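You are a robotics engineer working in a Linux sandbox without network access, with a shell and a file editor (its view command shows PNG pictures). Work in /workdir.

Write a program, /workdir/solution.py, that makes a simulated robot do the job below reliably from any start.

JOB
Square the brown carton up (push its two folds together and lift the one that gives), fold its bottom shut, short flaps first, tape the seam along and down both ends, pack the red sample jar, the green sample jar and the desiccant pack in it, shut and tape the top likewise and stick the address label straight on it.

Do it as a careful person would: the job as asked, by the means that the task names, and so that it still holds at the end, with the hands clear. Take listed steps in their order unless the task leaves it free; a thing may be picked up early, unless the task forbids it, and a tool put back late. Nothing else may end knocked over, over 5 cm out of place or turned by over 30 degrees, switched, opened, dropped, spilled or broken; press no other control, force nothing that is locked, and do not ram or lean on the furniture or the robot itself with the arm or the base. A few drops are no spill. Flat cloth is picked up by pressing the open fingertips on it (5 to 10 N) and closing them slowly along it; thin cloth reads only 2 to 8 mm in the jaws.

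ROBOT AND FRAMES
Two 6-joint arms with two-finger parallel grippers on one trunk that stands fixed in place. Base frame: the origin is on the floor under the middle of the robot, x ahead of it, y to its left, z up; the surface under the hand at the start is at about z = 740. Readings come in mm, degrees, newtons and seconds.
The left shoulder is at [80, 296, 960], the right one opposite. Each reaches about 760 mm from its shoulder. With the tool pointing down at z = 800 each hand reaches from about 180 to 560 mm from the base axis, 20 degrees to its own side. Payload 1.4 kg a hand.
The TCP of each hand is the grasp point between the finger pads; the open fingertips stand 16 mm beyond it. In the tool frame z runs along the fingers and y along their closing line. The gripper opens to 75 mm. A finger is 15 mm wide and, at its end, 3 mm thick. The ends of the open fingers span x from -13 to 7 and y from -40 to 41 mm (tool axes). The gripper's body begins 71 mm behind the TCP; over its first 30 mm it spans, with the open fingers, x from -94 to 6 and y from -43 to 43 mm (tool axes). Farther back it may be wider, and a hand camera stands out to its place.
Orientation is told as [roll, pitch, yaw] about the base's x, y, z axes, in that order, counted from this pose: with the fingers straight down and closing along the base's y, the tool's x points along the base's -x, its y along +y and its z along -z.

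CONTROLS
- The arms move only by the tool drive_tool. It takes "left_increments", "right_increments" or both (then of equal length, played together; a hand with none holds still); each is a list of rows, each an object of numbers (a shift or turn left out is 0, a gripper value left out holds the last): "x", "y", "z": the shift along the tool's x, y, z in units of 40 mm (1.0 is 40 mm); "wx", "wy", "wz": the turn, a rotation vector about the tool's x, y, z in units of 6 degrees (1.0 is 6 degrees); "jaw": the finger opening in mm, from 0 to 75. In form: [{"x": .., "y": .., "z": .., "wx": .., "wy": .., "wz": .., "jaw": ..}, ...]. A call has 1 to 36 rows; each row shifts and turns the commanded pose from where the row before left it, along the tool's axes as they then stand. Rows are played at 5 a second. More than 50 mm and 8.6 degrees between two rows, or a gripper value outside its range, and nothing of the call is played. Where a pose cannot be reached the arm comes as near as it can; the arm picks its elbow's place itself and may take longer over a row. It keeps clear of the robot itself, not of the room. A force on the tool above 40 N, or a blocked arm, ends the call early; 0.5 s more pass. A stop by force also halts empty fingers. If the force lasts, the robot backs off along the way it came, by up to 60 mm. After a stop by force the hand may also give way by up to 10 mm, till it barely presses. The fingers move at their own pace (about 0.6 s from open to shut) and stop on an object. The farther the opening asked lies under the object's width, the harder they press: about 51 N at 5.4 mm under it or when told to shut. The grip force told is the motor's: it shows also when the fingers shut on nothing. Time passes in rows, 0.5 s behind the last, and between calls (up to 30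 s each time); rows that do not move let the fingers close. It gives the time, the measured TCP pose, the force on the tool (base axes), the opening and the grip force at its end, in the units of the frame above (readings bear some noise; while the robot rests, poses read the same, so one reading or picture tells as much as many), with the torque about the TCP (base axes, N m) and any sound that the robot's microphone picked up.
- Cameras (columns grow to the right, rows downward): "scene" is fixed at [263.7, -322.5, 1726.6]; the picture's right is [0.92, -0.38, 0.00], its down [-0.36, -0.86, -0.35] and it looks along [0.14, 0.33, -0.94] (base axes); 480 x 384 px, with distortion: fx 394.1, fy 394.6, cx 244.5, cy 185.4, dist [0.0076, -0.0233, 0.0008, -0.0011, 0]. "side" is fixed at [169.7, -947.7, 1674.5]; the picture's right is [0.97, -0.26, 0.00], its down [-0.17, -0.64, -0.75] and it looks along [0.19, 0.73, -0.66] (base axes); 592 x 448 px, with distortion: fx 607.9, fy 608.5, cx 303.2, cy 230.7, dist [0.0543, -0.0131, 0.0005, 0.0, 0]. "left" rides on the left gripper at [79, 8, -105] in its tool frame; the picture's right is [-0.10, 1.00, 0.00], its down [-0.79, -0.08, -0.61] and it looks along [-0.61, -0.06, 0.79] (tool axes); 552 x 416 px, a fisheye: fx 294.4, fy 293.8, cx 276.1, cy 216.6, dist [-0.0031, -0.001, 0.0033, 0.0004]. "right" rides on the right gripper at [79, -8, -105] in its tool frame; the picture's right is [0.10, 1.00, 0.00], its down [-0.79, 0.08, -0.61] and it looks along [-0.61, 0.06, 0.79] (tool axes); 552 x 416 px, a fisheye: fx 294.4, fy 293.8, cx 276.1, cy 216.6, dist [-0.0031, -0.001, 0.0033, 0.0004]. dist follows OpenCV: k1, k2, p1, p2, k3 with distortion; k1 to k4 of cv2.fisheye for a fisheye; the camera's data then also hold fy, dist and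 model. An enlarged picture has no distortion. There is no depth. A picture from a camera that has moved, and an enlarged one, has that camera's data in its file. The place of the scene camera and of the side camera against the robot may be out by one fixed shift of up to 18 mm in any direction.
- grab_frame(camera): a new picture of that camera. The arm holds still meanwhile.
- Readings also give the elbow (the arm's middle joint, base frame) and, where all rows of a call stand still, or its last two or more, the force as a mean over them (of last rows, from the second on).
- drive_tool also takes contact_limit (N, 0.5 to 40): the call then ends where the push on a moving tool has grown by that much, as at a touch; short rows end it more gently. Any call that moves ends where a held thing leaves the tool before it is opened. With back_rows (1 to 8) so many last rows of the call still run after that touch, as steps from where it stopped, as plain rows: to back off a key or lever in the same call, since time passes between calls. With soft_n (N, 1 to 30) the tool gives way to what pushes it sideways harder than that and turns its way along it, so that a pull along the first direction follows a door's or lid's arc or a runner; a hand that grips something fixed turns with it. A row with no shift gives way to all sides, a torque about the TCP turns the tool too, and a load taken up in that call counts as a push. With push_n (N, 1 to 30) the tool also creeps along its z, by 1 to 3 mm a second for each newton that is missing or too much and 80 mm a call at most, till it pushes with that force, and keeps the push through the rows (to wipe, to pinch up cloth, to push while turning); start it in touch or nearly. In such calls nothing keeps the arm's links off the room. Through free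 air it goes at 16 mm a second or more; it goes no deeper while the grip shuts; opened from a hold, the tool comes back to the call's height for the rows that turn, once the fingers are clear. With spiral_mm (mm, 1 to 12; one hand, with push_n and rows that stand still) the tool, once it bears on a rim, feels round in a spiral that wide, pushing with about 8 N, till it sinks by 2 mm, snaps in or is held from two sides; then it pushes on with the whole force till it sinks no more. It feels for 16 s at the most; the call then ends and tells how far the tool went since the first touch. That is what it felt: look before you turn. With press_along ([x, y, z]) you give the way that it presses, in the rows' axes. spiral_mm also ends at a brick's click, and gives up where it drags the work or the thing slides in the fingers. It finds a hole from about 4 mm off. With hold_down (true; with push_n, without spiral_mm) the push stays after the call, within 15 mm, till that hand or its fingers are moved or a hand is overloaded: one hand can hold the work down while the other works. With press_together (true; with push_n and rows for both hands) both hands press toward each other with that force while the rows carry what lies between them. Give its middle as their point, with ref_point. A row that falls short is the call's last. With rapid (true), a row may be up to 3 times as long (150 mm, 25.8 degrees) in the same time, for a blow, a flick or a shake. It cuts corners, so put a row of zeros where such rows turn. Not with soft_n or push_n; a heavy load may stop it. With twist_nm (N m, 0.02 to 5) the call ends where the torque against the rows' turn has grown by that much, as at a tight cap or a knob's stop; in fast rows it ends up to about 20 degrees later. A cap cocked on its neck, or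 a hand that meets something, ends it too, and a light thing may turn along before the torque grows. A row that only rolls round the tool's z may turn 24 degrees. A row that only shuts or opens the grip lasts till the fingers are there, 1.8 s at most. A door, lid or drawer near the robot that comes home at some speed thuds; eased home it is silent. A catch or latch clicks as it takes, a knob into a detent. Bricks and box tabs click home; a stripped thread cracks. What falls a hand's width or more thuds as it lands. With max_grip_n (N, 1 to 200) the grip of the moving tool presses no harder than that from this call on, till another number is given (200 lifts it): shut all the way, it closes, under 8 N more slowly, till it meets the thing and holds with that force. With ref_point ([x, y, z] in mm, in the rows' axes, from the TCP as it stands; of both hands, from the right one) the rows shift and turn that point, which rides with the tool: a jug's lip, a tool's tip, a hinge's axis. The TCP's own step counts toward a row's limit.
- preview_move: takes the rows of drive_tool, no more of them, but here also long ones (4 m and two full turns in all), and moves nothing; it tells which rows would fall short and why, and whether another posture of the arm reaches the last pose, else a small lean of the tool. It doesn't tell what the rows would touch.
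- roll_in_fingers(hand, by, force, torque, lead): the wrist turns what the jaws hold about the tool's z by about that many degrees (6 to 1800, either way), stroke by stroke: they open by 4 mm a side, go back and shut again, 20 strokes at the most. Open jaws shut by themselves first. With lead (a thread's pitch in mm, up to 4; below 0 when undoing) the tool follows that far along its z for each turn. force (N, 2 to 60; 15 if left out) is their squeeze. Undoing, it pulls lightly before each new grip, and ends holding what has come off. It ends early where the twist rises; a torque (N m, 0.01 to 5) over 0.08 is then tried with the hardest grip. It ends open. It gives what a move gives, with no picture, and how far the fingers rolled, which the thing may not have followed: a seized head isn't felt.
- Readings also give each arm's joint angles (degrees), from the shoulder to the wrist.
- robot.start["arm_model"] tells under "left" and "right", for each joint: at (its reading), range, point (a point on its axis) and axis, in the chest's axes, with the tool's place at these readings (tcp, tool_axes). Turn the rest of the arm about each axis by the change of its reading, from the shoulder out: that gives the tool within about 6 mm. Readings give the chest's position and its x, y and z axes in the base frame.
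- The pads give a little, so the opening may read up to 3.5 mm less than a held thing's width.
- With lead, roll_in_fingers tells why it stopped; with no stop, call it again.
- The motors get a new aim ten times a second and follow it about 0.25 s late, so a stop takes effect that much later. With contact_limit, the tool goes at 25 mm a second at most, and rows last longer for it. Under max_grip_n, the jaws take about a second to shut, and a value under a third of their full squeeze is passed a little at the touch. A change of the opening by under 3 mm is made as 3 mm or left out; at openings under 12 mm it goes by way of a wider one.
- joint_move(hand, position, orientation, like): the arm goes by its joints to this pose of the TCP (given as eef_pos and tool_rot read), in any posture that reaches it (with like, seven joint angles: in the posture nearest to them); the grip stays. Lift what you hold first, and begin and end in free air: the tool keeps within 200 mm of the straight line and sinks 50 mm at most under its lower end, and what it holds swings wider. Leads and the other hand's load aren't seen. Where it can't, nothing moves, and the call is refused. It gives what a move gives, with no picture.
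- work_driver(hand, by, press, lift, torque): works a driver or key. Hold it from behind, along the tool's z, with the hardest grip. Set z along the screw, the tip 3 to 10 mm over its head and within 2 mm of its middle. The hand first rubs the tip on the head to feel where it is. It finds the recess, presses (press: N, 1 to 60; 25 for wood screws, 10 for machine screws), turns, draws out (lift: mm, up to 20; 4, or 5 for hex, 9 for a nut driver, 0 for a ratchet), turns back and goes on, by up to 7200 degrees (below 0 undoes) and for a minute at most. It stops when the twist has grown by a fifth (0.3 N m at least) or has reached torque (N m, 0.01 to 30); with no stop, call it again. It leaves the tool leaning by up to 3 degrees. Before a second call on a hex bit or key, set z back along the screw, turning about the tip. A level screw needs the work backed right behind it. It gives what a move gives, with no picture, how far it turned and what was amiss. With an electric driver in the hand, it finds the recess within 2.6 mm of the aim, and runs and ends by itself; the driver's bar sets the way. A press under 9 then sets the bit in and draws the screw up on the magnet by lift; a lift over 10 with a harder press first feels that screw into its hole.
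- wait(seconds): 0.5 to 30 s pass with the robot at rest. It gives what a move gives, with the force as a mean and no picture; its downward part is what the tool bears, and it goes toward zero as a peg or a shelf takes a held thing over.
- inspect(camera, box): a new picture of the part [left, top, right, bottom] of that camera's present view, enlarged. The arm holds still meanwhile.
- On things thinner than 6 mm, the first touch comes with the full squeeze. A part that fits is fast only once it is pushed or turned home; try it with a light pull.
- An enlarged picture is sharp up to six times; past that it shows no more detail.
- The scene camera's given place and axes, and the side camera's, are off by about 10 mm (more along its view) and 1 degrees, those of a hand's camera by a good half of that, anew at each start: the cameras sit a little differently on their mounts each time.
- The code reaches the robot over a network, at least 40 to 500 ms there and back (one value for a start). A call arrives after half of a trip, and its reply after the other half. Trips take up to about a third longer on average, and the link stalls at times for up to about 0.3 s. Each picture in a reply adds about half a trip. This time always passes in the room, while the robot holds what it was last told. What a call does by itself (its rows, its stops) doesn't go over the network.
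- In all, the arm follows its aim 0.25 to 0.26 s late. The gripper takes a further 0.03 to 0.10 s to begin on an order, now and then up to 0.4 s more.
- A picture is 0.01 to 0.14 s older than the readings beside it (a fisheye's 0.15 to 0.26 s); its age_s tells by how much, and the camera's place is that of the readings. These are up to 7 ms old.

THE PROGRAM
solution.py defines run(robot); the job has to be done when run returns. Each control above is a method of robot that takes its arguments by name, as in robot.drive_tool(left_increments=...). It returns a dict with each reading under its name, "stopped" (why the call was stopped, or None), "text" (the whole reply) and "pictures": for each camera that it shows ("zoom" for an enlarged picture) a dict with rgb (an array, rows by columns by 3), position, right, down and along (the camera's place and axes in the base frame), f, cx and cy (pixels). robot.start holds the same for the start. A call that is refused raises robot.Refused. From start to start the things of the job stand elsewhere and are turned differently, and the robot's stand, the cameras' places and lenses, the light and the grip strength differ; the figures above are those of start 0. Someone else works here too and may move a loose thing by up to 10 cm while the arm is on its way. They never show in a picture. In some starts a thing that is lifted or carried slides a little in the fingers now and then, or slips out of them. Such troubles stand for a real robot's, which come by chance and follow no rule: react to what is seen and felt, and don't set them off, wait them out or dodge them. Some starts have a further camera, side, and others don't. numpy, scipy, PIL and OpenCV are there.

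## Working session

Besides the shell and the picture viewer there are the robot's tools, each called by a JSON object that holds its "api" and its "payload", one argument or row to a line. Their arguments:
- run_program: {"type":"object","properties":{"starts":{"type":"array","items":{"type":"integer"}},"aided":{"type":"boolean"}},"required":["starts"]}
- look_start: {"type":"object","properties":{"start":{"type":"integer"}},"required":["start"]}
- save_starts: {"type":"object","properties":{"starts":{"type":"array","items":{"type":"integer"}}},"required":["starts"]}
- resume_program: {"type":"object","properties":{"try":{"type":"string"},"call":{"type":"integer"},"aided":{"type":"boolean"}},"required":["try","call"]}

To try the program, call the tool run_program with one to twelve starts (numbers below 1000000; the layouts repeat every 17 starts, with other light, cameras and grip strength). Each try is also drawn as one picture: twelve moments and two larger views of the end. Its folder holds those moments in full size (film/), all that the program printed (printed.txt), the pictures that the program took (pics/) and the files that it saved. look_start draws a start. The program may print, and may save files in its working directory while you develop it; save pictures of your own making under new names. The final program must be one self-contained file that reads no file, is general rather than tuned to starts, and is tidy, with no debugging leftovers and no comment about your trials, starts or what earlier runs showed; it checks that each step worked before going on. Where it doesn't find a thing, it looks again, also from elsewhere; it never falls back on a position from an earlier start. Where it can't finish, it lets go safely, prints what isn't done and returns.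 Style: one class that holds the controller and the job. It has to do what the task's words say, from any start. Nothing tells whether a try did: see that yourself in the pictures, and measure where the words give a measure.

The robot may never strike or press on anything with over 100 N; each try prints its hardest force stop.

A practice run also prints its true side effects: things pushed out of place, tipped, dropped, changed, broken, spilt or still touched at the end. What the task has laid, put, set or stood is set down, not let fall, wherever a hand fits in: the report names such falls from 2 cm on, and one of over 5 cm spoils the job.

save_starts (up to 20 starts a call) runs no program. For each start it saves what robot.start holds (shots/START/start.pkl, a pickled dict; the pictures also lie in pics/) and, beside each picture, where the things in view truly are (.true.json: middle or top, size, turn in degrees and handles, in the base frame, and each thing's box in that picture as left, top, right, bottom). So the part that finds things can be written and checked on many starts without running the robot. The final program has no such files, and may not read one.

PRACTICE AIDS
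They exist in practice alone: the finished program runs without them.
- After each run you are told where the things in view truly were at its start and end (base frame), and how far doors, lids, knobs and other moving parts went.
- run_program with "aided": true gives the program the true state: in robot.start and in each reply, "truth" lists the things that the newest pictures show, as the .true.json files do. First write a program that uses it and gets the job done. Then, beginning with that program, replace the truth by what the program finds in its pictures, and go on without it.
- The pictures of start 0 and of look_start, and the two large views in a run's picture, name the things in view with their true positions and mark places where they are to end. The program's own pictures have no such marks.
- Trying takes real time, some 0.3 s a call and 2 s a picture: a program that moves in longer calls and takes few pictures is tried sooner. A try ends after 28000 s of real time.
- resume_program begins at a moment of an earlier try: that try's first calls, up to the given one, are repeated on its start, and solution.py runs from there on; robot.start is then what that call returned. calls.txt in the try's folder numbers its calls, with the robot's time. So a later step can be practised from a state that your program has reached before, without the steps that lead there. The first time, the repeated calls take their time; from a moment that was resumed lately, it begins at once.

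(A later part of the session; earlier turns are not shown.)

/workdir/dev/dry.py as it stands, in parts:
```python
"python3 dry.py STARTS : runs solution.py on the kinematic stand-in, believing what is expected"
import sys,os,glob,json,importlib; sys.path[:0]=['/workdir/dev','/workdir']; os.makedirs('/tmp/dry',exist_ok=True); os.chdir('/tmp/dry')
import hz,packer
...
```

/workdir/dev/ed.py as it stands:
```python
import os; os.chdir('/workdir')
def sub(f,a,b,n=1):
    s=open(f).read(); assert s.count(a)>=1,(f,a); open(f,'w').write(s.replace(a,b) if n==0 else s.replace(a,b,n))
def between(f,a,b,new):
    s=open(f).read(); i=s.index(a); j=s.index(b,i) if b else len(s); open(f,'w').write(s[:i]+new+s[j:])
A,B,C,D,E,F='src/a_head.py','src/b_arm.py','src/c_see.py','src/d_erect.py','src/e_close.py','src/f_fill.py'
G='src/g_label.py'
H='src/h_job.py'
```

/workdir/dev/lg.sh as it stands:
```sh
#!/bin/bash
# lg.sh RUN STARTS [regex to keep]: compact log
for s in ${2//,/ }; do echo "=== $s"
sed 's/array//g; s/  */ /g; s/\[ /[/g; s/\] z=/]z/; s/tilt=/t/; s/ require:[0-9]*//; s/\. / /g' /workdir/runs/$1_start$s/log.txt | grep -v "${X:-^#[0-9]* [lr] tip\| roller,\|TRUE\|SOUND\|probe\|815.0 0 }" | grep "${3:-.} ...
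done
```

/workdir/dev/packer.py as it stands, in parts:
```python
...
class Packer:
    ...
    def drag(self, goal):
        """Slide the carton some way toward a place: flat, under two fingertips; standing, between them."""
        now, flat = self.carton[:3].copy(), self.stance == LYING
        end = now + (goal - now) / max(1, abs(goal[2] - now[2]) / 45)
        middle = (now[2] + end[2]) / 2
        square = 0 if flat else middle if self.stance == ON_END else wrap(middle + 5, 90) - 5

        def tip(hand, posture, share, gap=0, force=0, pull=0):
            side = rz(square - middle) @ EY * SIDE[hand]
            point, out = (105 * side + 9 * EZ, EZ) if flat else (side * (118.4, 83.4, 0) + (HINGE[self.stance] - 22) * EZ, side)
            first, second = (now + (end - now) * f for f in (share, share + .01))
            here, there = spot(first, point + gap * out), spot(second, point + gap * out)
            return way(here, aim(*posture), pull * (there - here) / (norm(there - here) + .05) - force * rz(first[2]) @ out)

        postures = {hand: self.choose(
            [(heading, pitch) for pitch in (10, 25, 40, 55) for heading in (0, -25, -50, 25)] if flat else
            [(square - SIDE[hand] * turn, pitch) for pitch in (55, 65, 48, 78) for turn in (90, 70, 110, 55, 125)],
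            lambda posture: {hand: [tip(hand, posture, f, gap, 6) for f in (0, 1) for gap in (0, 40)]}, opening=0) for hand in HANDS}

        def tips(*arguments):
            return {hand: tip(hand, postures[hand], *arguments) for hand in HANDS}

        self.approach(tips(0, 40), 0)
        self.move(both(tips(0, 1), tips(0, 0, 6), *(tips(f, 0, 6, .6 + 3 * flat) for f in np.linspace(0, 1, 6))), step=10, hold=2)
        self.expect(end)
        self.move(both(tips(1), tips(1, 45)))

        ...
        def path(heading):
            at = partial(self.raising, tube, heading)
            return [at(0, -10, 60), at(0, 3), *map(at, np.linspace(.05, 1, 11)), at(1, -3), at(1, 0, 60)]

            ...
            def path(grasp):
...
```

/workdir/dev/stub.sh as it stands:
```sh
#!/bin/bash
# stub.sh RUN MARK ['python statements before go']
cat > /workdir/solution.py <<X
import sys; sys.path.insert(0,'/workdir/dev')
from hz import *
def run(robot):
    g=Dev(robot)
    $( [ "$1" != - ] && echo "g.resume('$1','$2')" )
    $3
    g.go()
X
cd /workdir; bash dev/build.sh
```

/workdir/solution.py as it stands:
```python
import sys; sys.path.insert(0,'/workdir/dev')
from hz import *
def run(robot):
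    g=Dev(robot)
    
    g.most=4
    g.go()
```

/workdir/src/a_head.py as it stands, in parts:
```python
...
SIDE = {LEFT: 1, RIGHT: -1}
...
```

```bash
cd /workdir; python3 - <<'E'
import sys; sys.path.insert(0,'/workdir/dev')
from ed import *
sub(D,"[(square - SIDE[hand] * turn, pitch) for pitch in (55, 65, 48, 78) for turn in (90, 70, 110, 55, 125)]","[(square - SIDE[hand] * turn, pitch) for turn in (90, 70, 110, 55, 125, 45) for pitch in (55, 65, 78)]")
E
bash dev/stub.sh - - "g.most=0"; python3 dev/dry.py 13 | grep -v OFFSET | cut -c1-200 | tail -4; bash dev/stub.sh - - "g.most=5"
```

```text
 drag [ 477. -130.  -35.] [ 477. -200.  -35.]
 gun [ 455. -669.   25.] [ 447. -669.   10.]
The carton is packed, taped and labelled.
== end call 340 t=1065 cpu=27
```

{"api": "run_program", "payload": {
  "starts": [2,6,7,8,10,12,13,9],
  "aided": true
}}

```text
start 2: the program ran to its end; ended at 351 s after 172 calls; force stops 0; side effects: none; picture: runs/090_start2/film.png
truly, at the start (base frame, mm): brown carton middle [500.0, -211.0, 742.0], turned -73.0 degrees; red sample jar middle [569.0, 140.0, 760.0], turned 179.0 degrees; brown carton inside top [458.0, -224.0, 823.0], turned -73.0 degrees; green sample jar middle [451.0, 72.0, 760.0], turned 68.0 degrees; desiccant pack middle [564.0, 8.0, 752.0], turned 129.0 degrees; address label middle [703.0, 62.0, 815.0], turned -123.0 degrees; brown carton left bottom flap middle [407.0, -203.0, 748.0], turned to 0.0 degrees (shut 90.0, open 0.0); brown carton front bottom flap middle [413.0, -238.0, 742.0], turned to 0.0 degrees (shut 90.0, open 0.0); brown carton left wall middle [490.0, -178.0, 748.0], turned to 2.0 degrees (shut 90.0, open 0.0); brown carton back bottom flap middle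 [459.0, -391.0, 751.0], turned to 0.0 degrees (shut 90.0, open 0.0); brown carton left top flap middle [574.0, -153.0, 748.0], turned to 0.0 degrees (shut 90.0, open 0.0); brown carton front top flap middle [588.0, -185.0, 742.0], turned to 0.0 degrees (shut 90.0, open 0.0); brown carton back wall middle [547.0, -365.0, 751.0], turned to 178.0 degrees (shut 90.0, open 0.0); brown carton back top flap middle [634.0, -338.0, 751.0], turned to 0.0 degrees (shut 90.0, open 0.0)
truly, at the end (base frame, mm): brown carton middle [468.0, -116.0, 742.0], turned -102.0 degrees; red sample jar middle [569.0, 140.0, 760.0], turned 179.0 degrees; brown carton inside top [425.0, -106.0, 825.0], turned -102.0 degrees; green sample jar middle [449.0, 137.0, 760.0], turned 69.0 degrees; desiccant pack middle [431.0, 254.0, 752.0], turned -121.0 degrees; address label middle [703.0, 62.0, 815.0], turned -123.0 degrees; brown carton back bottom flap middle [378.0, -110.0, 906.0], turned to 0.0 degrees (shut 90.0, open 0.0); brown carton back wall middle [467.0, -129.0, 905.0], turned to 94.8 degrees (shut 90.0, open 0.0); brown carton left bottom flap middle [412.0, -20.0, 823.0], turned to 44.8 degrees (shut 90.0, open 0.0); brown carton left wall middle [492.0, -8.0, 824.0], turned to 85.2 degrees (shut 90.0, open 0.0); brown carton right bottom flap middle [358.0, -218.0, 824.0], turned to -0.0 degrees (shut 90.0, open 0.0); brown carton right wall middle [443.0, -236.0, 824.0], turned to 85.2 degrees (shut 90.0, open 0.0); brown carton back top flap middle [556.0, -148.0, 905.0], turned to 0.0 degrees (shut 90.0, open 0.0)
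truly, parts that move: brown carton left bottom flap turns from 90 (shut) to 0 (open) degrees: 0 at the start, 0 to 87.9 on the way, 44.8 at the end; brown carton front bottom flap turns from 90 (shut) to 0 (open) degrees: 0 at the start, -4.4 to 0.6 on the way, -1.5 at the end; brown carton left wall turns from 90 (shut) to 0 (open) degrees: 2 at the start, 2 to 101 on the way, 85.2 at the end; brown carton back bottom flap turns from 90 (shut) to 0 (open) degrees: 0 at the start, 0 to 0 on the way, 0 at the end; brown carton left top flap turns from 90 (shut) to 0 (open) degrees: 0 at the start, 0 to 0 on the way, -0 at the end; brown carton front top flap turns from 90 (shut) to 0 (open) degrees: 0 at the start, 0 to 0.6 on the way, 0.6 at the end; brown carton back wall turns from 90 (shut) to 0 (open) degrees: 178 at the start, 79 to 178 on the way, 94.8 at the end; brown carton back top flap turns from 90 (shut) to 0 (open) degrees: 0 at the start, 0 to 0 on the way, 0 at the end

start 6: the program ran to its end; ended at 409 s after 208 calls; force stops 1, the hardest at 40 N; side effects: none; picture: runs/090_start6/film.png
truly, at the start (base frame, mm): brown carton middle [510.0, -117.0, 742.0], turned -66.0 degrees; red sample jar middle [423.0, 61.0, 760.0], turned 62.0 degrees; brown carton inside top [469.0, -135.0, 823.0], turned -66.0 degrees; green sample jar middle [309.0, 303.0, 760.0], turned -32.0 degrees; desiccant pack middle [393.0, 156.0, 752.0], turned 158.0 degrees; address label middle [574.0, 134.0, 815.0], turned -88.0 degrees; brown carton left bottom flap middle [416.0, -121.0, 748.0], turned to 0.0 degrees (shut 90.0, open 0.0); brown carton front bottom flap middle [426.0, -154.0, 742.0], turned to 0.0 degrees (shut 90.0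, open 0.0); brown carton left wall middle [495.0, -85.0, 748.0], turned to 2.0 degrees (shut 90.0, open 0.0); label feeder middle [600.0, 135.0, 777.0], turned -88.0 degrees; brown carton back bottom flap middle [491.0, -300.0, 751.0], turned to 0.0 degrees (shut 90.0, open 0.0); brown carton left top flap middle [575.0, -50.0, 748.0], turned to 0.0 degrees (shut 90.0, open 0.0); brown carton front top flap middle [593.0, -80.0, 742.0], turned to 0.0 degrees (shut 90.0, open 0.0); brown carton right bottom flap middle [509.0, -331.0, 745.0], turned to -0.0 degrees (shut 90.0, open 0.0); brown carton back wall middle [575.0, -263.0, 751.0], turned to 178.0 degrees (shut 90.0, open 0.0); brown carton right wall middle [589.0, -296.0, 745.0], turned to 2.0 degrees (shut 90.0, open 0.0)
truly, at the end (base frame, mm): red sample jar middle [387.0, 255.0, 760.0], turned 63.0 degrees; brown carton inside top [492.0, -247.0, 823.0], turned 89.0 degrees; green sample jar middle [309.0, 303.0, 760.0], turned -32.0 degrees; desiccant pack middle [507.0, 271.0, 752.0], turned -122.0 degrees; address label middle [574.0, 134.0, 815.0], turned -88.0 degrees; label feeder middle [600.0, 135.0, 777.0], turned -88.0 degrees
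truly, parts that move: brown carton left bottom flap turns from 90 (shut) to 0 (open) degrees: 0 at the start, 0 to 0.3 on the way, 0.3 at the end; brown carton front bottom flap turns from 90 (shut) to 0 (open) degrees: 0 at the start, 0 to 0.1 on the way, 0 at the end; brown carton left wall turns from 90 (shut) to 0 (open) degrees: 2 at the start, 2 to 14.4 on the way, 2 at the end; brown carton back bottom flap turns from 90 (shut) to 0 (open) degrees: 0 at the start, 0 to 0.5 on the way, 0.4 at the end; brown carton left top flap turns from 90 (shut) to 0 (open) degrees: 0 at the start, 0 to 0.4 on the way, 0.2 at the end; brown carton front top flap turns from 90 (shut) to 0 (open) degrees: 0 at the start, 0 to 0.1 on the way, 0.1 at the end; brown carton right bottom flap turns from 90 (shut) to 0 (open) degrees: -0 at the start, -0.1 to 0.1 on the way, 0 at the end; brown carton back wall turns from 90 (shut) to 0 (open) degrees: 178 at the start, 165.6 to 178 on the way, 178 at the end

start 7: the program ran to its end; ended at 1279 s after 573 calls; force stops 0; side effects: none; picture: runs/090_start7/film.png
truly, at the start (base frame, mm): brown carton middle [423.0, -175.0, 742.0], turned -90.0 degrees; red sample jar middle [315.0, -5.0, 760.0], turned -73.0 degrees; brown carton inside top [378.0, -175.0, 823.0], turned -90.0 degrees; green sample jar middle [386.0, 106.0, 760.0], turned -114.0 degrees; desiccant pack middle [485.0, 42.0, 752.0], turned 97.0 degrees; address label middle [577.0, 40.0, 815.0], turned -90.0 degrees; brown carton left bottom flap middle [335.0, -140.0, 748.0], turned to 0.0 degrees (shut 90.0, open 0.0); brown carton front bottom flap middle [331.0, -175.0, 742.0], turned to 0.0 degrees (shut 90.0, open 0.0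); brown carton left wall middle [423.0, -140.0, 748.0], turned to 2.0 degrees (shut 90.0, open 0.0); brown carton back bottom flap middle [331.0, -335.0, 751.0], turned to 0.0 degrees (shut 90.0, open 0.0); brown carton back wall middle [422.0, -335.0, 751.0], turned to 178.0 degrees (shut 90.0, open 0.0); brown carton left top flap middle [510.0, -140.0, 748.0], turned to 0.0 degrees (shut 90.0, open 0.0); brown carton front top flap middle [514.0, -175.0, 742.0], turned to 0.0 degrees (shut 90.0, open 0.0); brown carton right bottom flap middle [335.0, -370.0, 745.0], turned to -0.0 degrees (shut 90.0, open 0.0); brown carton right wall middle [422.0, -370.0, 745.0], turned to 2.0 degrees (shut 90.0, open 0.0); brown carton back top flap middle [514.0, -335.0, 751.0], turned to 0.0 degrees (shut 90.0, open 0.0)
truly, at the end (base frame, mm): brown carton middle [403.0, -225.0, 792.0], turned 146.0 degrees; red sample jar middle [512.0, -196.0, 767.0], turned -150.0 degrees; brown carton inside top [449.0, -158.0, 748.0], turned 146.0 degrees; green sample jar middle [463.0, -161.0, 765.0], turned -134.0 degrees; desiccant pack middle [402.0, -122.0, 759.0], turned 142.0 degrees; address label middle [577.0, 40.0, 815.0], turned -90.0 degrees; label feeder middle [603.0, 40.0, 777.0], turned -90.0 degrees; brown carton back top flap middle [470.0, -122.0, 843.0], turned to 90.3 degrees (shut 90.0, open 0.0); brown carton back wall middle [493.0, -89.0, 792.0], turned to 90.6 degrees (shut 90.0, open 0.0); brown carton right top flap middle [385.0, -114.0, 839.0], turned to 90.0 degrees (shut 90.0, open 0.0); brown carton right wall middle [351.0, -92.0, 792.0], turned to 89.4 degrees (shut 90.0, open 0.0); brown carton back bottom flap middle [470.0, -122.0, 742.0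], turned to 90.0 degrees (shut 90.0, open 0.0); brown carton front top flap middle [426.0, -192.0, 843.0], turned to 90.2 degrees (shut 90.0, open 0.0); brown carton right bottom flap middle [385.0, -114.0, 745.0], turned to 89.7 degrees (shut 90.0, open 0.0); brown carton left top flap middle [511.0, -200.0, 839.0], turned to 90.0 degrees (shut 90.0, open 0.0); brown carton front bottom flap middle [426.0, -192.0, 742.0], turned to 90.0 degrees (shut 90.0, open 0.0)
truly, parts that move: brown carton left bottom flap turns from 90 (shut) to 0 (open) degrees: 0 at the start, 0 to 139.4 on the way, 89.7 at the end; brown carton front bottom flap turns from 90 (shut) to 0 (open) degrees: 0 at the start, -3.7 to 90.3 on the way, 90 at the end; brown carton left wall turns from 90 (shut) to 0 (open) degrees: 2 at the start, 2 to 102.2 on the way, 89.4 at the end; brown carton back bottom flap turns from 90 (shut) to 0 (open) degrees: 0 at the start, -2.2 to 90.3 on the way, 90 at the end; brown carton back wall turns from 90 (shut) to 0 (open) degrees: 178 at the start, 77.8 to 178 on the way, 90.6 at the end; brown carton left top flap turns from 90 (shut) to 0 (open) degrees: 0 at the start, 0 to 128.9 on the way, 90 at the end; brown carton front top flap turns from 90 (shut) to 0 (open) degrees: 0 at the start, -1.9 to 90.3 on the way, 90.2 at the end; brown carton right bottom flap turns from 90 (shut) to 0 (open) degrees: -0 at the start, -0 to 137.8 on the way, 89.7 at the end

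start 8: the program ran to its end; ended at 1209 s after 538 calls; force stops 0; side effects: none; picture: runs/090_start8/film.png
truly, at the start (base frame, mm): brown carton middle [375.0, -99.0, 742.0], turned -73.0 degrees; red sample jar middle [476.0, 290.0, 760.0], turned -89.0 degrees; brown carton inside top [332.0, -112.0, 823.0], turned -73.0 degrees; green sample jar middle [345.0, 167.0, 760.0], turned 54.0 degrees; desiccant pack middle [444.0, 124.0, 752.0], turned 101.0 degrees; address label middle [598.0, 135.0, 815.0], turned -62.0 degrees; brown carton left bottom flap middle [281.0, -92.0, 748.0], turned to 0.0 degrees (shut 90.0, open 0.0); brown carton front bottom flap middle [288.0, -126.0, 742.0], turned to 0.0 degrees (shut 90.0, open 0.0); brown carton left wall middle [365.0, -66.0, 748.0], turned to 2.0 degrees (shut 90.0, open 0.0); brown carton back bottom flap middle [335.0, -279.0, 751.0], turned to 0.0 degrees (shut 90.0, open 0.0); brown carton left top flap middle [448.0, -40.0, 748.0], turned to 0.0 degrees (shut 90.0, open 0.0); brown carton front top flap middle [462.0, -72.0, 742.0], turned to 0.0 degrees (shut 90.0, open 0.0); brown carton back wall middle [422.0, -252.0, 751.0], turned to 178.0 degrees (shut 90.0, open 0.0); brown carton right bottom flap middle [349.0, -311.0, 745.0], turned to -0.0 degrees (shut 90.0, open 0.0); brown carton back top flap middle [510.0, -225.0, 751.0], turned to 0.0 degrees (shut 90.0, open 0.0)
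truly, at the end (base frame, mm): brown carton middle [407.0, -244.0, 792.0], turned 147.0 degrees; red sample jar middle [511.0, -213.0, 767.0], turned -16.0 degrees; brown carton inside top [452.0, -175.0, 748.0], turned 147.0 degrees; green sample jar middle [465.0, -182.0, 765.0], turned 7.0 degrees; desiccant pack middle [407.0, -140.0, 759.0], turned -35.0 degrees; address label middle [455.0, -179.0, 845.0], turned -123.0 degrees; label feeder middle [621.0, 148.0, 777.0], turned -62.0 degrees; brown carton front top flap middle [429.0, -210.0, 843.0], turned to 90.1 degrees (shut 90.0, open 0.0); brown carton right top flap middle [388.0, -133.0, 839.0], turned to 89.8 degrees (shut 90.0, open 0.0); brown carton back top flap middle [474.0, -140.0, 843.0], turned to 90.1 degrees (shut 90.0, open 0.0)
truly, parts that move: brown carton left bottom flap turns from 90 (shut) to 0 (open) degrees: 0 at the start, 0 to 139.3 on the way, 89.7 at the end; brown carton front bottom flap turns from 90 (shut) to 0 (open) degrees: 0 at the start, -3.8 to 90.3 on the way, 90 at the end; brown carton left wall turns from 90 (shut) to 0 (open) degrees: 2 at the start, 2 to 101.2 on the way, 89.5 at the end; brown carton back bottom flap turns from 90 (shut) to 0 (open) degrees: 0 at the start, -2.3 to 90.3 on the way, 90 at the end; brown carton left top flap turns from 90 (shut) to 0 (open) degrees: 0 at the start, 0 to 128.9 on the way, 89.8 at the end; brown carton front top flap turns from 90 (shut) to 0 (open) degrees: 0 at the start, -2.3 to 90.3 on the way, 90.1 at the end; brown carton back wall turns from 90 (shut) to 0 (open) degrees: 178 at the start, 78.8 to 178 on the way, 90.5 at the end; brown carton right bottom flap turns from 90 (shut) to 0 (open) degrees: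 -0 at the start, -0 to 138.3 on the way, 89.7 at the end

start 10: the program ran to its end; ended at 582 s after 290 calls; force stops 2, the hardest at 40 N; side effects: none; picture: runs/090_start10/film.png
truly, at the start (base frame, mm): brown carton middle [344.0, -38.0, 742.0], turned -88.0 degrees; red sample jar middle [287.0, 152.0, 760.0], turned -107.0 degrees; brown carton inside top [299.0, -39.0, 823.0], turned -88.0 degrees; green sample jar middle [457.0, 312.0, 760.0], turned -74.0 degrees; desiccant pack middle [322.0, 253.0, 752.0], turned -69.0 degrees; address label middle [459.0, 185.0, 815.0], turned -97.0 degrees; brown carton left wall middle [343.0, -3.0, 748.0], turned to 2.0 degrees (shut 90.0, open 0.0); brown carton front bottom flap middle [252.0, -41.0, 742.0], turned to 0.0 degrees (shut 90.0, open 0.0); brown carton left bottom flap middle [255.0, -5.0, 748.0], turned to 0.0 degrees (shut 90.0, open 0.0); brown carton back wall middle [348.0, -198.0, 751.0], turned to 178.0 degrees (shut 90.0, open 0.0); label feeder middle [484.0, 182.0, 777.0], turned -97.0 degrees; brown carton front top flap middle [435.0, -36.0, 742.0], turned to 0.0 degrees (shut 90.0, open 0.0); brown carton left top flap middle [430.0, -1.0, 748.0], turned to 0.0 degrees (shut 90.0, open 0.0); brown carton back bottom flap middle [257.0, -200.0, 751.0], turned to 0.0 degrees (shut 90.0, open 0.0); brown carton back top flap middle [439.0, -195.0, 751.0], turned to 0.0 degrees (shut 90.0, open 0.0); blue tape gun middle [470.0, -398.0, 769.0], turned 2.0 degrees
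truly, at the end (base frame, mm): brown carton middle [438.0, -141.0, 742.0], turned -93.0 degrees; red sample jar middle [287.0, 153.0, 760.0], turned -107.0 degrees; brown carton inside top [394.0, -139.0, 823.0], turned -93.0 degrees; green sample jar middle [457.0, 312.0, 760.0], turned -74.0 degrees; desiccant pack middle [322.0, 253.0, 752.0], turned -69.0 degrees; address label middle [459.0, 185.0, 815.0], turned -97.0 degrees; label feeder middle [484.0, 182.0, 777.0], turned -97.0 degrees
truly, parts that move: brown carton left wall turns from 90 (shut) to 0 (open) degrees: 2 at the start, 2 to 102.1 on the way, 3.1 at the end; brown carton front bottom flap turns from 90 (shut) to 0 (open) degrees: 0 at the start, 0 to 0.1 on the way, 0.1 at the end; brown carton left bottom flap turns from 90 (shut) to 0 (open) degrees: 0 at the start, 0 to 0 on the way, 0 at the end; brown carton back wall turns from 90 (shut) to 0 (open) degrees: 178 at the start, 77.9 to 178 on the way, 176.9 at the end; brown carton front top flap turns from 90 (shut) to 0 (open) degrees: 0 at the start, 0 to 0.2 on the way, 0 at the end; brown carton left top flap turns from 90 (shut) to 0 (open) degrees: 0 at the start, 0 to 0 on the way, 0 at the end; brown carton back bottom flap turns from 90 (shut) to 0 (open) degrees: 0 at the start, 0 to 0 on the way, 0 at the end; brown carton back top flap turns from 90 (shut) to 0 (open) degrees: 0 at the start, 0 to 0 on the way, 0 at the end

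start 12: the program ran to its end; ended at 268 s after 123 calls; force stops 0; side effects: none; picture: runs/090_start12/film.png
truly, at the start (base frame, mm): brown carton middle [463.0, -155.0, 742.0], turned -7.0 degrees; red sample jar middle [401.0, 271.0, 760.0], turned -14.0 degrees; brown carton inside top [458.0, -200.0, 823.0], turned -7.0 degrees; green sample jar middle [405.0, 54.0, 760.0], turned 136.0 degrees; desiccant pack middle [381.0, 156.0, 752.0], turned -98.0 degrees; address label middle [569.0, 68.0, 815.0], turned -109.0 degrees; brown carton left wall middle [428.0, -151.0, 748.0], turned to 2.0 degrees (shut 90.0, open 0.0); brown carton left bottom flap middle [418.0, -238.0, 748.0], turned to 0.0 degrees (shut 90.0, open 0.0); brown carton front bottom flap middle [453.0, -246.0, 742.0], turned to 0.0 degrees (shut 90.0, open 0.0); brown carton left top flap middle [439.0, -64.0, 748.0], turned to 0.0 degrees (shut 90.0, open 0.0); brown carton front top flap middle [474.0, -65.0, 742.0], turned to 0.0 degrees (shut 90.0, open 0.0); label feeder middle [593.0, 59.0, 777.0], turned -109.0 degrees; brown carton back wall middle [622.0, -174.0, 751.0], turned to 178.0 degrees (shut 90.0, open 0.0); brown carton back bottom flap middle [611.0, -265.0, 751.0], turned to 0.0 degrees (shut 90.0, open 0.0); brown carton back top flap middle [633.0, -83.0, 751.0], turned to 0.0 degrees (shut 90.0, open 0.0); brown carton right bottom flap middle [647.0, -265.0, 745.0], turned to -0.0 degrees (shut 90.0, open 0.0)
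truly, at the end (base frame, mm): brown carton middle [437.0, -130.0, 742.0], turned -50.0 degrees; red sample jar middle [401.0, 271.0, 760.0], turned -14.0 degrees; brown carton inside top [403.0, -159.0, 823.0], turned -50.0 degrees; green sample jar middle [336.0, 181.0, 760.0], turned 167.0 degrees; desiccant pack middle [453.0, 176.0, 752.0], turned -121.0 degrees; address label middle [569.0, 68.0, 815.0], turned -109.0 degrees; label feeder middle [593.0, 59.0, 777.0], turned -109.0 degrees; brown carton left top flap middle [481.0, -47.0, 748.0], turned to 0.4 degrees (shut 90.0, open 0.0); brown carton front top flap middle [507.0, -72.0, 742.0], turned to -0.0 degrees (shut 90.0, open 0.0); brown carton left wall middle [414.0, -103.0, 748.0], turned to 2.0 degrees (shut 90.0, open 0.0); brown carton back top flap middle [610.0, -194.0, 751.0], turned to 0.0 degrees (shut 90.0, open 0.0); brown carton left bottom flap middle [347.0, -160.0, 748.0], turned to 0.0 degrees (shut 90.0, open 0.0); brown carton front bottom flap middle [367.0, -189.0, 742.0], turned to 0.0 degrees (shut 90.0, open 0.0); brown carton back wall middle [540.0, -253.0, 751.0], turned to 178.0 degrees (shut 90.0, open 0.0); brown carton back bottom flap middle [470.0, -312.0, 751.0], turned to 0.5 degrees (shut 90.0, open 0.0); brown carton right bottom flap middle [495.0, -336.0, 744.0], turned to -0.1 degrees (shut 90.0, open 0.0)
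truly, parts that move: brown carton left wall turns from 90 (shut) to 0 (open) degrees: 2 at the start, 2 to 2 on the way, 2 at the end; brown carton left bottom flap turns from 90 (shut) to 0 (open) degrees: 0 at the start, 0 to 0 on the way, 0 at the end; brown carton front bottom flap turns from 90 (shut) to 0 (open) degrees: 0 at the start, 0 to 0 on the way, 0 at the end; brown carton left top flap turns from 90 (shut) to 0 (open) degrees: 0 at the start, 0 to 0.4 on the way, 0.4 at the end; brown carton front top flap turns from 90 (shut) to 0 (open) degrees: 0 at the start, 0 to 0 on the way, -0 at the end; brown carton back wall turns from 90 (shut) to 0 (open) degrees: 178 at the start, 178 to 178 on the way, 178 at the end; brown carton back bottom flap turns from 90 (shut) to 0 (open) degrees: 0 at the start, 0 to 0.5 on the way, 0.5 at the end; brown carton back top flap turns from 90 (shut) to 0 (open) degrees: 0 at the start, 0 to 0 on the way, 0 at the end

start 13: the program ran to its end; ended at 861 s after 396 calls; force stops 0; side effects: none; picture: runs/090_start13/film.png
truly, at the start (base frame, mm): brown carton middle [512.0, -220.0, 742.0], turned -90.0 degrees; red sample jar middle [628.0, -69.0, 760.0], turned 99.0 degrees; brown carton inside top [467.0, -220.0, 823.0], turned -90.0 degrees; green sample jar middle [409.0, 80.0, 760.0], turned -90.0 degrees; desiccant pack middle [499.0, 64.0, 752.0], turned -16.0 degrees; address label middle [627.0, 40.0, 815.0], turned -90.0 degrees; brown carton left bottom flap middle [424.0, -185.0, 748.0], turned to 0.0 degrees (shut 90.0, open 0.0); brown carton front bottom flap middle [421.0, -220.0, 742.0], turned to 0.0 degrees (shut 90.0, open 0.0); brown carton back bottom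 flap middle [421.0, -380.0, 751.0], turned to 0.0 degrees (shut 90.0, open 0.0); brown carton left wall middle [512.0, -185.0, 748.0], turned to 2.0 degrees (shut 90.0, open 0.0); brown carton back wall middle [512.0, -380.0, 751.0], turned to 178.0 degrees (shut 90.0, open 0.0); brown carton left top flap middle [599.0, -185.0, 748.0], turned to 0.0 degrees (shut 90.0, open 0.0); brown carton front top flap middle [603.0, -220.0, 742.0], turned to 0.0 degrees (shut 90.0, open 0.0); brown carton back top flap middle [603.0, -380.0, 751.0], turned to 0.0 degrees (shut 90.0, open 0.0)
truly, at the end (base frame, mm): brown carton middle [410.0, -167.0, 871.0], turned -60.0 degrees; red sample jar middle [363.0, 159.0, 760.0], turned 24.0 degrees; brown carton inside top [481.0, -127.0, 916.0], turned -60.0 degrees; green sample jar middle [455.0, 161.0, 760.0], turned -89.0 degrees; desiccant pack middle [573.0, 175.0, 752.0], turned 59.0 degrees; address label middle [627.0, 40.0, 815.0], turned -90.0 degrees; brown carton front bottom flap middle [398.0, -174.0, 961.0], turned to -18.9 degrees (shut 90.0, open 0.0); brown carton left bottom flap middle [410.0, -125.0, 956.0], turned to 20.3 degrees (shut 90.0, open 0.0); brown carton back bottom flap middle [540.0, -263.0, 963.0], turned to -1.4 degrees (shut 90.0, open 0.0); brown carton right bottom flap middle [531.0, -316.0, 959.0], turned to 1.2 degrees (shut 90.0, open 0.0); brown carton left wall middle [419.0, -114.0, 871.0], turned to 22.3 degrees (shut 90.0, open 0.0); brown carton back wall middle [540.0, -263.0, 871.0], turned to 157.7 degrees (shut 90.0, open 0.0); brown carton right wall middle [531.0, -317.0, 871.0], turned to 22.3 degrees (shut 90.0, open 0.0)
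truly, parts that move: brown carton left bottom flap turns from 90 (shut) to 0 (open) degrees: 0 at the start, 0 to 72.1 on the way, 20.3 at the end; brown carton front bottom flap turns from 90 (shut) to 0 (open) degrees: 0 at the start, -33 to 0.1 on the way, -18.9 at the end; brown carton back bottom flap turns from 90 (shut) to 0 (open) degrees: 0 at the start, -3.5 to 0.1 on the way, -1.4 at the end; brown carton left wall turns from 90 (shut) to 0 (open) degrees: 2 at the start, 2 to 94.3 on the way, 22.3 at the end; brown carton back wall turns from 90 (shut) to 0 (open) degrees: 178 at the start, 85.7 to 178 on the way, 157.7 at the end; brown carton left top flap turns from 90 (shut) to 0 (open) degrees: 0 at the start, 0 to 0 on the way, -0 at the end; brown carton front top flap turns from 90 (shut) to 0 (open) degrees: 0 at the start, -16.3 to 1.4 on the way, -3.5 at the end; brown carton back top flap turns from 90 (shut) to 0 (open) degrees: 0 at the start, 0 to 3.6 on the way, 2.8 at the end

start 9: the program ran to its end; ended at 1325 s after 584 calls; force stops 0; side effects: none; picture: runs/090_start9/film.png
truly, at the start (base frame, mm): brown carton middle [503.0, -199.0, 742.0], turned -95.0 degrees; red sample jar middle [371.0, 117.0, 760.0], turned 11.0 degrees; brown carton inside top [458.0, -195.0, 823.0], turned -95.0 degrees; green sample jar middle [448.0, 181.0, 760.0], turned 72.0 degrees; desiccant pack middle [428.0, -8.0, 752.0], turned 50.0 degrees; address label middle [582.0, 83.0, 815.0], turned -74.0 degrees; brown carton left bottom flap middle [419.0, -156.0, 748.0], turned to 0.0 degrees (shut 90.0, open 0.0); brown carton front bottom flap middle [412.0, -191.0, 742.0], turned to 0.0 degrees (shut 90.0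, open 0.0); brown carton back bottom flap middle [398.0, -350.0, 751.0], turned to 0.0 degrees (shut 90.0, open 0.0); brown carton left wall middle [506.0, -164.0, 748.0], turned to 2.0 degrees (shut 90.0, open 0.0); brown carton right bottom flap middle [399.0, -386.0, 745.0], turned to -0.0 degrees (shut 90.0, open 0.0); label feeder middle [607.0, 90.0, 777.0], turned -74.0 degrees; brown carton back wall middle [489.0, -358.0, 751.0], turned to 178.0 degrees (shut 90.0, open 0.0); brown carton right wall middle [486.0, -393.0, 745.0], turned to 2.0 degrees (shut 90.0, open 0.0); brown carton left top flap middle [593.0, -171.0, 748.0], turned to 0.0 degrees (shut 90.0, open 0.0); brown carton front top flap middle [594.0, -207.0, 742.0], turned to 0.0 degrees (shut 90.0, open 0.0)
truly, at the end (base frame, mm): brown carton middle [405.0, -303.0, 792.0], turned 146.0 degrees; red sample jar middle [519.0, -278.0, 767.0], turned -23.0 degrees; brown carton inside top [451.0, -235.0, 748.0], turned 146.0 degrees; green sample jar middle [478.0, -244.0, 771.0], turned 43.0 degrees; desiccant pack middle [401.0, -201.0, 759.0], turned 140.0 degrees; address label middle [428.0, -264.0, 845.0], turned -126.0 degrees; brown carton right top flap middle [388.0, -192.0, 839.0], turned to 89.8 degrees (shut 90.0, open 0.0); brown carton front top flap middle [428.0, -269.0, 843.0], turned to 90.1 degrees (shut 90.0, open 0.0); label feeder middle [606.0, 89.0, 777.0], turned -74.0 degrees; brown carton back top flap middle [473.0, -201.0, 843.0], turned to 90.0 degrees (shut 90.0, open 0.0); brown carton right wall middle [354.0, -169.0, 792.0], turned to 89.7 degrees (shut 90.0, open 0.0)
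truly, parts that move: brown carton left bottom flap turns from 90 (shut) to 0 (open) degrees: 0 at the start, 0 to 138.5 on the way, 89.7 at the end; brown carton front bottom flap turns from 90 (shut) to 0 (open) degrees: 0 at the start, -4.2 to 90.3 on the way, 90 at the end; brown carton back bottom flap turns from 90 (shut) to 0 (open) degrees: 0 at the start, -2.1 to 90.3 on the way, 90 at the end; brown carton left wall turns from 90 (shut) to 0 (open) degrees: 2 at the start, 2 to 94 on the way, 89.7 at the end; brown carton right bottom flap turns from 90 (shut) to 0 (open) degrees: -0 at the start, -0 to 136.7 on the way, 89.7 at the end; brown carton back wall turns from 90 (shut) to 0 (open) degrees: 178 at the start, 86 to 178 on the way, 90.3 at the end; brown carton right wall turns from 90 (shut) to 0 (open) degrees: 2 at the start, 2 to 94 on the way, 89.7 at the end; brown carton left top flap turns from 90 (shut) to 0 (open) degrees: 0 at the start, 0 to 128.9 on the way, 89.8 at the end
```

```bash
cd /workdir; W=200 bash dev/lg.sh 090 2,6,7,8,9,10,12,13 'TROUBLE\|STOP\|SHORT\|CRASH\|label\| -> '
```

```text
=== 2
 >calibrate >survey >open_flat >open_flat >lock_tube >lock_tube >stand_up
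#134 TROUBLE no posture fits stand_up:1212 choose:544 >stand_up
#143 TROUBLE no posture fits stand_up:1212 choose:544 >stand_up
#150 TROUBLE no posture fits stand_up:1212 choose:544 >stand_up
#157 TROUBLE no posture fits stand_up:1212 choose:544 >stand_up
#164 TROUBLE no posture fits stand_up:1212 choose:544 >stand_up
#171 TROUBLE no posture fits stand_up:1212 choose:544
=== 6
 >calibrate >survey >open_flat
#49 TROUBLE the gun has been moved open_flat:1198 make_room:1092 ready_gun:1437 shift_gun:1409 take_gun:1375 confirm:1575 >open_flat
#62 TROUBLE the gun has been moved open_flat:1198 make_room:1092 ready_gun:1437 shift_gun:1409 take_gun:1375 confirm:1575 >open_flat >open_flat >open_flat >open_flat >open_flat >open_flat >open_flat >open_flat
#194 STOP stopped in row 12 (left hand): the force on the tool passed its limit at 40 N (the readings are from after the stop); the commanded pose is now the me
#194 TROUBLE stopped in row 12 (left hand): the force on the tool passed its limit at 40 N (the readings are from after the stop); the commanded pose is open_flat:1202 open_tube:1153 move:390 play:364 >open_flat
Not done: squaring the carton up, taping the bottom, packing the goods, taping the top, sticking the label on, putting the tape gun back
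=== 7
 >calibrate >survey >open_flat
#61 TROUBLE the green has been moved open_flat:1201 make_room:1094 put_aside:1657 carry:1599 confirm:1575 >open_flat >lock_tube >stand_up >fold_short >fold_far >fold_near >press_long >tape >inspect_tape >tape >inspect_tape >roll_quarter >roll_quarter >pack >pack >pack >pack >fold_short >fold_far >fold_near >press_long >tape >inspect_tape >stick_label
#527 TROUBLE no posture fits stick_label:1714 take_label:1697 bring:1248 drag:1127 choose:544 >stick_label
#539 TROUBLE no posture fits stick_label:1714 take_label:1697 bring:1248 drag:1127 choose:544 >stick_label
#550 TROUBLE no posture fits stick_label:1714 take_label:1697 bring:1248 drag:1127 choose:544 >stick_label
#561 TROUBLE no posture fits stick_label:1714 take_label:1697 bring:1248 drag:1127 choose:544 >stick_label
#572 TROUBLE no posture fits stick_label:1714 take_label:1697 bring:1248 drag:1127 choose:544
=== 8
 >calibrate >survey >open_flat >open_flat >lock_tube >stand_up >fold_short >fold_far >fold_near >press_long >tape >inspect_tape >roll_quarter >roll_quarter >pack >pack >pack >pack >pack >fold_short >fold_far >fold_near >press_long >tape >inspect_tape >stick_label
 label seen [36 -33 0.]
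 label [465.2 -176.5 -122.5] 862.0 19 [76.0, 114.0, 0.0] >press_label
 label seen [3 33 0.]
 label [460.2 -173.5 -122.5] 845.0 0 [76.0, 114.0, 0.0]
 label [460.2 -173.5 -122.5] 845.0 0 [76.0, 114.0, 0.0] >return_gun >done
The carton is packed, taped and labelled.
=== 9
 >calibrate >survey >open_flat >open_flat >lock_tube >stand_up >fold_short >fold_far >fold_near >press_long >tape >inspect_tape >roll_quarter >roll_quarter >pack >pack >pack >pack >pack
#361 STOP stopped in row 6 (right hand): the held thing left the tool; the commanded pose is now the measured one
#361 TROUBLE stopped in row 6 (right hand): the held thing left the tool; the commanded pose is now the measured one pack:1669 carry:1605 move:390 play:364 drive:348 >pack >fold_short >fold_far >fold_near >press_long >tape
#455 STOP stopped in row 9 (right hand): the held thing left the tool; the commanded pose is now the measured one
#455 TROUBLE stopped in row 9 (right hand): the held thing left the tool; the commanded pose is now the measured one tape:1467 move:390 play:364 drive:348 >tape >inspect_tape >stick_label
 label seen [13 -2 0.]
 label [437.4 -262.8 -124 ] 865.0 21 [76.0, 114.0, 0.0] >press_label
 label seen [-2 0 0.]
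 label [430.3 -258.9 -125 ] 845.0 0 [76.0, 114.0, 0.0]
 label [430.3 -257.9 -125 ] 845.0 0 [76.0, 114.0, 0.0] >return_gun >done
The carton is packed, taped and labelled.
=== 10
 >calibrate >survey >open_flat >open_flat >lock_tube
#95 TROUBLE the tube does not get square lock_tube:1182 >lock_tube
#116 TROUBLE the tube does not get square lock_tube:1182 >lock_tube
#132 STOP stopped in row 4 (left hand): the force on the tool passed its limit at 40 N (the readings are from after the stop); the commanded pose is now the mea
#132 TROUBLE stopped in row 4 (left hand): the force on the tool passed its limit at 40 N (the readings are from after the stop); the commanded pose is n lock_tube:1172 move:390 play:364 drive:348 >lock_tube
#150 STOP stopped in row 2 (left hand): the force on the tool passed its limit at 40 N (the readings are from after the stop); the commanded pose is now the mea
#150 TROUBLE stopped in row 2 (left hand): the force on the tool passed its limit at 40 N (the readings are from after the stop); the commanded pose is n lock_tube:1174 move:390 play:364 drive:348 >lock_tube
#173 TROUBLE the tube does not get square lock_tube:1182 >open_flat >open_flat >open_flat >open_flat >open_flat >open_flat >open_flat >open_flat >open_flat
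Not done: squaring the carton up, taping the bottom, packing the goods, taping the top, sticking the label on, putting the tape gun back
=== 12
 >calibrate >survey >open_flat >open_flat
#107 SHORT left hand out of reach, approached as far as the arm can: row 14 (row 14: the arm would meet the other arm; short by 38.0 mm and 5.0 degrees)
#107 TROUBLE a move fell short open_flat:1199 drag:1135 approach:556 transit:514 play:364 drive:348
#110 SHORT left hand out of reach, approached as far as the arm can: row 2 (row 2: the arm would meet the other arm; short by 3.0 mm and 0.0 degrees)
#110 TROUBLE a move fell short recover:1802 withdraw:1786 move:390 play:364 drive:348
#113 SHORT left hand out of reach, approached as far as the arm can: row 1 (row 1: the arm would meet the other arm; short by 9.0 mm and 0.0 degrees)
#113 TROUBLE a move fell short recover:1802 withdraw:1786 move:390 play:364 drive:348
#116 SHORT left hand out of reach, approached as far as the arm can: row 1 (row 1: the arm would meet the other arm; short by 9.0 mm and 0.0 degrees)
#116 TROUBLE a move fell short recover:1802 withdraw:1786 move:390 play:364 drive:348
#119 SHORT left hand out of reach, approached as far as the arm can: row 1 (row 1: the arm would meet the other arm; short by 9.0 mm and 0.0 degrees)
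#119 TROUBLE a move fell short recover:1802 withdraw:1786 move:390 play:364 drive:348
#122 SHORT left hand out of reach, approached as far as the arm can: row 1 (row 1: the arm would meet the other arm; short by 9.0 mm and 0.0 degrees)
#122 TROUBLE a move fell short recover:1802 withdraw:1786 move:390 play:364 drive:348
=== 13
 >calibrate >survey >open_flat >open_flat >open_flat >open_flat >lock_tube >stand_up >fold_short >fold_short >fold_short >fold_short >fold_short >fold_short >fold_short >fold_short >fold_short >fold_short >fold_short
Not done: taping the bottom, packing the goods, taping the top, sticking the label on
```

```bash
cd /workdir; W=190 X='TRUE\|SOUND\|815.0 0 }' bash dev/lg.sh 090 13,10 | cut -c1-190 | head -90
```

```text
=== 13
 >calibrate
gauge [-8.7 -0.3 -0 ] >survey
#45 seen [504 -301 0 2 3 0 -1 1] | [503.3 -300.3 -90 ]z746 t0? >open_flat
#90 seen [478 -305 -9 2 3 1 -1 1] | [499.8 -303.3 -99 ]z746 t0? >open_flat
#101 seen [473 -288 -7 2 3 1 0 1] | [494.8 -294.3 -97 ]z746 t0? >open_flat
#112 seen [450 -223 0 1 1 2 0 1] | [475.8 -261.3 -90 ]z746 t0? >open_flat
#128 seen [454 -206 0 32 5 2 1 4] | [452.8 -206.3 -90 ]z786 t0? >lock_tube
#148 seen [472 -156 -9 83 0 55 -3 2] | lbf=35 rw=82 [470.4 -155.8 -99 ]z824 t1 >stand_up
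#160 seen [440 -232 88 105 1 27 -5 4] | fbf=-6 lbf=35 rw=78 [438.8 -227.8 -92 ]z871 t90 >fold_short
#171 seen [475 -233 105 124 -3 29 -14 6] | fbf=-17 lbf=31 rw=57 [475.3 -230.8 -74 ]z871 t90 >fold_short
#182 seen [460 -229 90 122 -3 28 -11 7] | fbf=-15 lbf=29 rw=58 [462.3 -225.8 -89 ]z871 t90
#193 seen [464 -242 121 142 -3 22 -13 6] | fbf=-18 lbf=22 rw=37 [464.3 -239.3 -58 ]z871 t90 >fold_short
#204 seen [368 -269 80 159 -1 17 -14 3] | fbf=-15 lbf=16 rw=22 [367.8 -269.2 -100 ]z871 t90
#215 seen [428 -233 81 155 0 19 -16 3] | fbf=-17 lbf=19 rw=26 [428.3 -232.3 -99 ]z871 t90
#226 seen [442 -234 89 156 -1 18 -14 5] | fbf=-18 lbf=19 rw=24 [444.3 -231.3 -91 ]z871 t90
#237 seen [448 -233 117 156 -3 20 -14 6] | fbf=-18 lbf=20 rw=24 [448.3 -229.8 -62 ]z871 t90 >fold_short
#248 seen [455 -224 90 150 -2 17 -12 5] | fbf=-15 lbf=18 rw=30 [456.3 -222.3 -90 ]z871 t90
#259 seen [461 -222 117 156 -2 21 -16 6] | fbf=-19 lbf=20 rw=23 [460.3 -219.8 -63 ]z871 t90 >fold_short
#270 seen [458 -225 90 150 -2 19 -13 6] | fbf=-17 lbf=20 rw=30 [460.3 -222.3 -90 ]z871 t90
#281 seen [463 -224 117 156 -2 21 -15 6] | fbf=-19 lbf=20 rw=23 [462.8 -221.3 -62 ]z871 t90 >fold_short
#292 seen [458 -225 90 150 -1 18 -12 6] | fbf=-16 lbf=18 rw=30 [459.3 -222.3 -90 ]z871 t90
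#303 seen [462 -220 120 157 -2 22 -16 6] | fbf=-19 lbf=20 rw=22 [461.3 -218.8 -60 ]z871 t90 >fold_short
#314 seen [454 -222 90 153 -1 19 -14 5] | fbf=-17 lbf=19 rw=27 [455.3 -220.3 -90 ]z871 t90
#325 seen [462 -212 121 158 -2 20 -15 6] | fbf=-19 lbf=20 rw=22 [461.8 -209.8 -58 ]z871 t90 >fold_short
#336 seen [466 -218 91 150 22 18 -12 5] | fbf=-16 lbf=18 rw=30 [467.3 -216.3 -89 ]z871 t90
#347 seen [469 -213 120 157 -2 22 -16 6] | fbf=-19 lbf=21 rw=22 [468.3 -211.3 -59 ]z871 t90 >fold_short
#358 seen [455 -223 90 151 -1 19 -14 5] | fbf=-16 lbf=19 rw=29 [455.3 -221.3 -90 ]z871 t90
#369 seen [458 -222 118 156 -2 21 -15 6] | fbf=-19 lbf=20 rw=24 [458.3 -219.8 -61 ]z871 t90 >fold_short
#380 seen [460 -224 90 148 -2 17 -11 6] | fbf=-15 lbf=18 rw=32 [461.8 -222.3 -90 ]z871 t90
#391 seen [466 -218 119 157 -2 21 -15 6] | fbf=-19 lbf=20 rw=22 [466.3 -215.8 -60 ]z871 t90 >fold_short
Not done: taping the bottom, packing the goods, taping the top, sticking the label on
== end call 396 t=861.2
=== 10
 >calibrate
gauge [-5.4 6.8 -0.4] >survey
#45 seen [342 -111 2 2 -1 1 1 0] | [340.6 -111.2 -88.4]z746 t0? >open_flat
#69 seen [431 -218 0 1 3 1 1 0] | [386.8 -165.1 -91.4]z746 t0? >open_flat
#85 seen [428 -191 -1 38 6 1 2 6] | [426.6 -192.8 -91.4]z792 t0? >lock_tube
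#95 TROUBLE the tube does not get square lock_tube:1182
#96 snap rw=58 [429.9 -153.3 -91.4]z812 t0
#96 l tip=[407.4 3.8 740.2] e=[-2.9 13.2 -3.3] er=[1.8 2.1 1 ] F=[-0.3 7 6.7] w=0.0
#96 r tip=[410.6 -272.6 879.6] e=[2.5 -71.8 -11.3] er=[-19 -1 -0.2] F=[1.4 -11 19.3] w=75.0
#106 seen [425 -167 -3 39 9 1 0 7] | [424.7 -168.8 -93.4]z792 t0? >lock_tube
#116 TROUBLE the tube does not get square lock_tube:1182
#117 snap rw=58 [430 -130.3 -94.4]z812 t0
#117 l tip=[414.7 27.9 740 ] e=[-0.2 13.5 -3.5] er=[2.1 1 1.5] F=[-1 5.8 6.2] w=0.0
#117 r tip=[404.4 -248.9 879.5] e=[-0.6 -72.4 -11.4] er=[-19 -0.4 -0.6] F=[-1.8 -11.6 17.7] w=75.0
#127 seen [424 -145 -5 39 9 0 0 7] | rw=38 [424.4 -146.8 -95.4]z792 t0 >lock_tube
#132 STOP stopped in row 4 (left hand): the force on the tool passed its limit at 40 N (the readings are from after the stop); the commanded pose is now the mea
#132 TROUBLE stopped in row 4 (left hand): the force on the tool passed its limit at 40 N (the readings are from after the stop); the commanded pose is n lock_tube:1172 move:390 play:364 dri
#133 snap rw=31 [425.9 -141.3 -96.4]z785 t0
#133 l tip=[425.7 51.9 762.8] e=[0 0 0.] er=[0 0 0.] F=[-0.5 0.2 -0.7] w=0.0
#133 r tip=[389.6 -292.7 849.4] e=[0 0 0.] er=[0 0 0.] F=[3.2 -1.3 -1.2] w=75.0
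#143 seen [426 -140 -6 32 8 1 0 6] | [425.9 -141.3 -96.4]z785 t0? >lock_tube
#150 STOP stopped in row 2 (left hand): the force on the tool passed its limit at 40 N (the readings are from after the stop); the commanded pose is now the mea
#150 TROUBLE stopped in row 2 (left hand): the force on the tool passed its limit at 40 N (the readings are from after the stop); the commanded pose is n lock_tube:1174 move:390 play:364 dri
#151 snap rw=27 [434.7 -99.4 -97.4]z780 t0
#151 l tip=[437.7 59.4 767.3] e=[0 0 0.] er=[0 0 0.] F=[1.2 0.1 0.3] w=0.0
#151 r tip=[393.8 -259.1 834.6] e=[0 0 0.] er=[0 0 0.] F=[0.1 0.3 0.1] w=75.0
#161 seen [434 -98 -7 27 8 1 -1 6] | [434.7 -99.4 -97.4]z780 t0? >lock_tube
#173 TROUBLE the tube does not get square lock_tube:1182
#174 snap [447.1 -36 -97.4]z848 t32
#174 l tip=[468.2 74.6 789 ] e=[29.7 -16.5 43.1] er=[-5.4 -6.9 -0.8] F=[-1.3 2.4 14.1] w=0.0
#174 r tip=[415.5 -137 886.7] e=[-0.6 -56.5 -2 ] er=[-6.7 1 0.3] F=[-4.2 -19.9 19.6] w=75.0
#184 seen [394 -86 -6 9 6 1 5 4] | [392.8 -86.6 -96.4]z756 t0? >open_flat
#195 seen [435 -220 -3 2 3 2 3 3] | [410.3 -153.7 -93.4]z752 t0? >open_flat
#219 seen [434 -218 -2 2 2 1 3 4] | [430.9 -219.8 -92.4]z748 t0? >open_flat
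#230 seen [433 -217 -2 2 2 1 2 4] | [430.9 -219.3 -92.4]z748 t0? >open_flat
#241 seen [433 -217 -2 2 3 1 2 3] | [430.9 -219.3 -92.4]z748 t0? >open_flat
#252 seen [432 -216 -2 2 3 1 3 3] | [430.9 -218.8 -92.4]z748 t0? >open_flat
#263 seen [432 -216 -2 2 2 2 3 3] | [430.9 -218.3 -93.4]z748 t0? >open_flat
#274 seen [431 -215 -2 2 3 2 4 3] | [430.4 -217.8 -92.4]z748 t0? >open_flat
#285 seen [430 -214 -2 2 3 2 4 3] | [430.4 -217.8 -93.4]z748 t0? >open_flat
Not done: squaring the carton up, taping the bottom, packing the goods, taping the top, sticking the label on, putting the tape gun back
== end call 290 t=582.2
```

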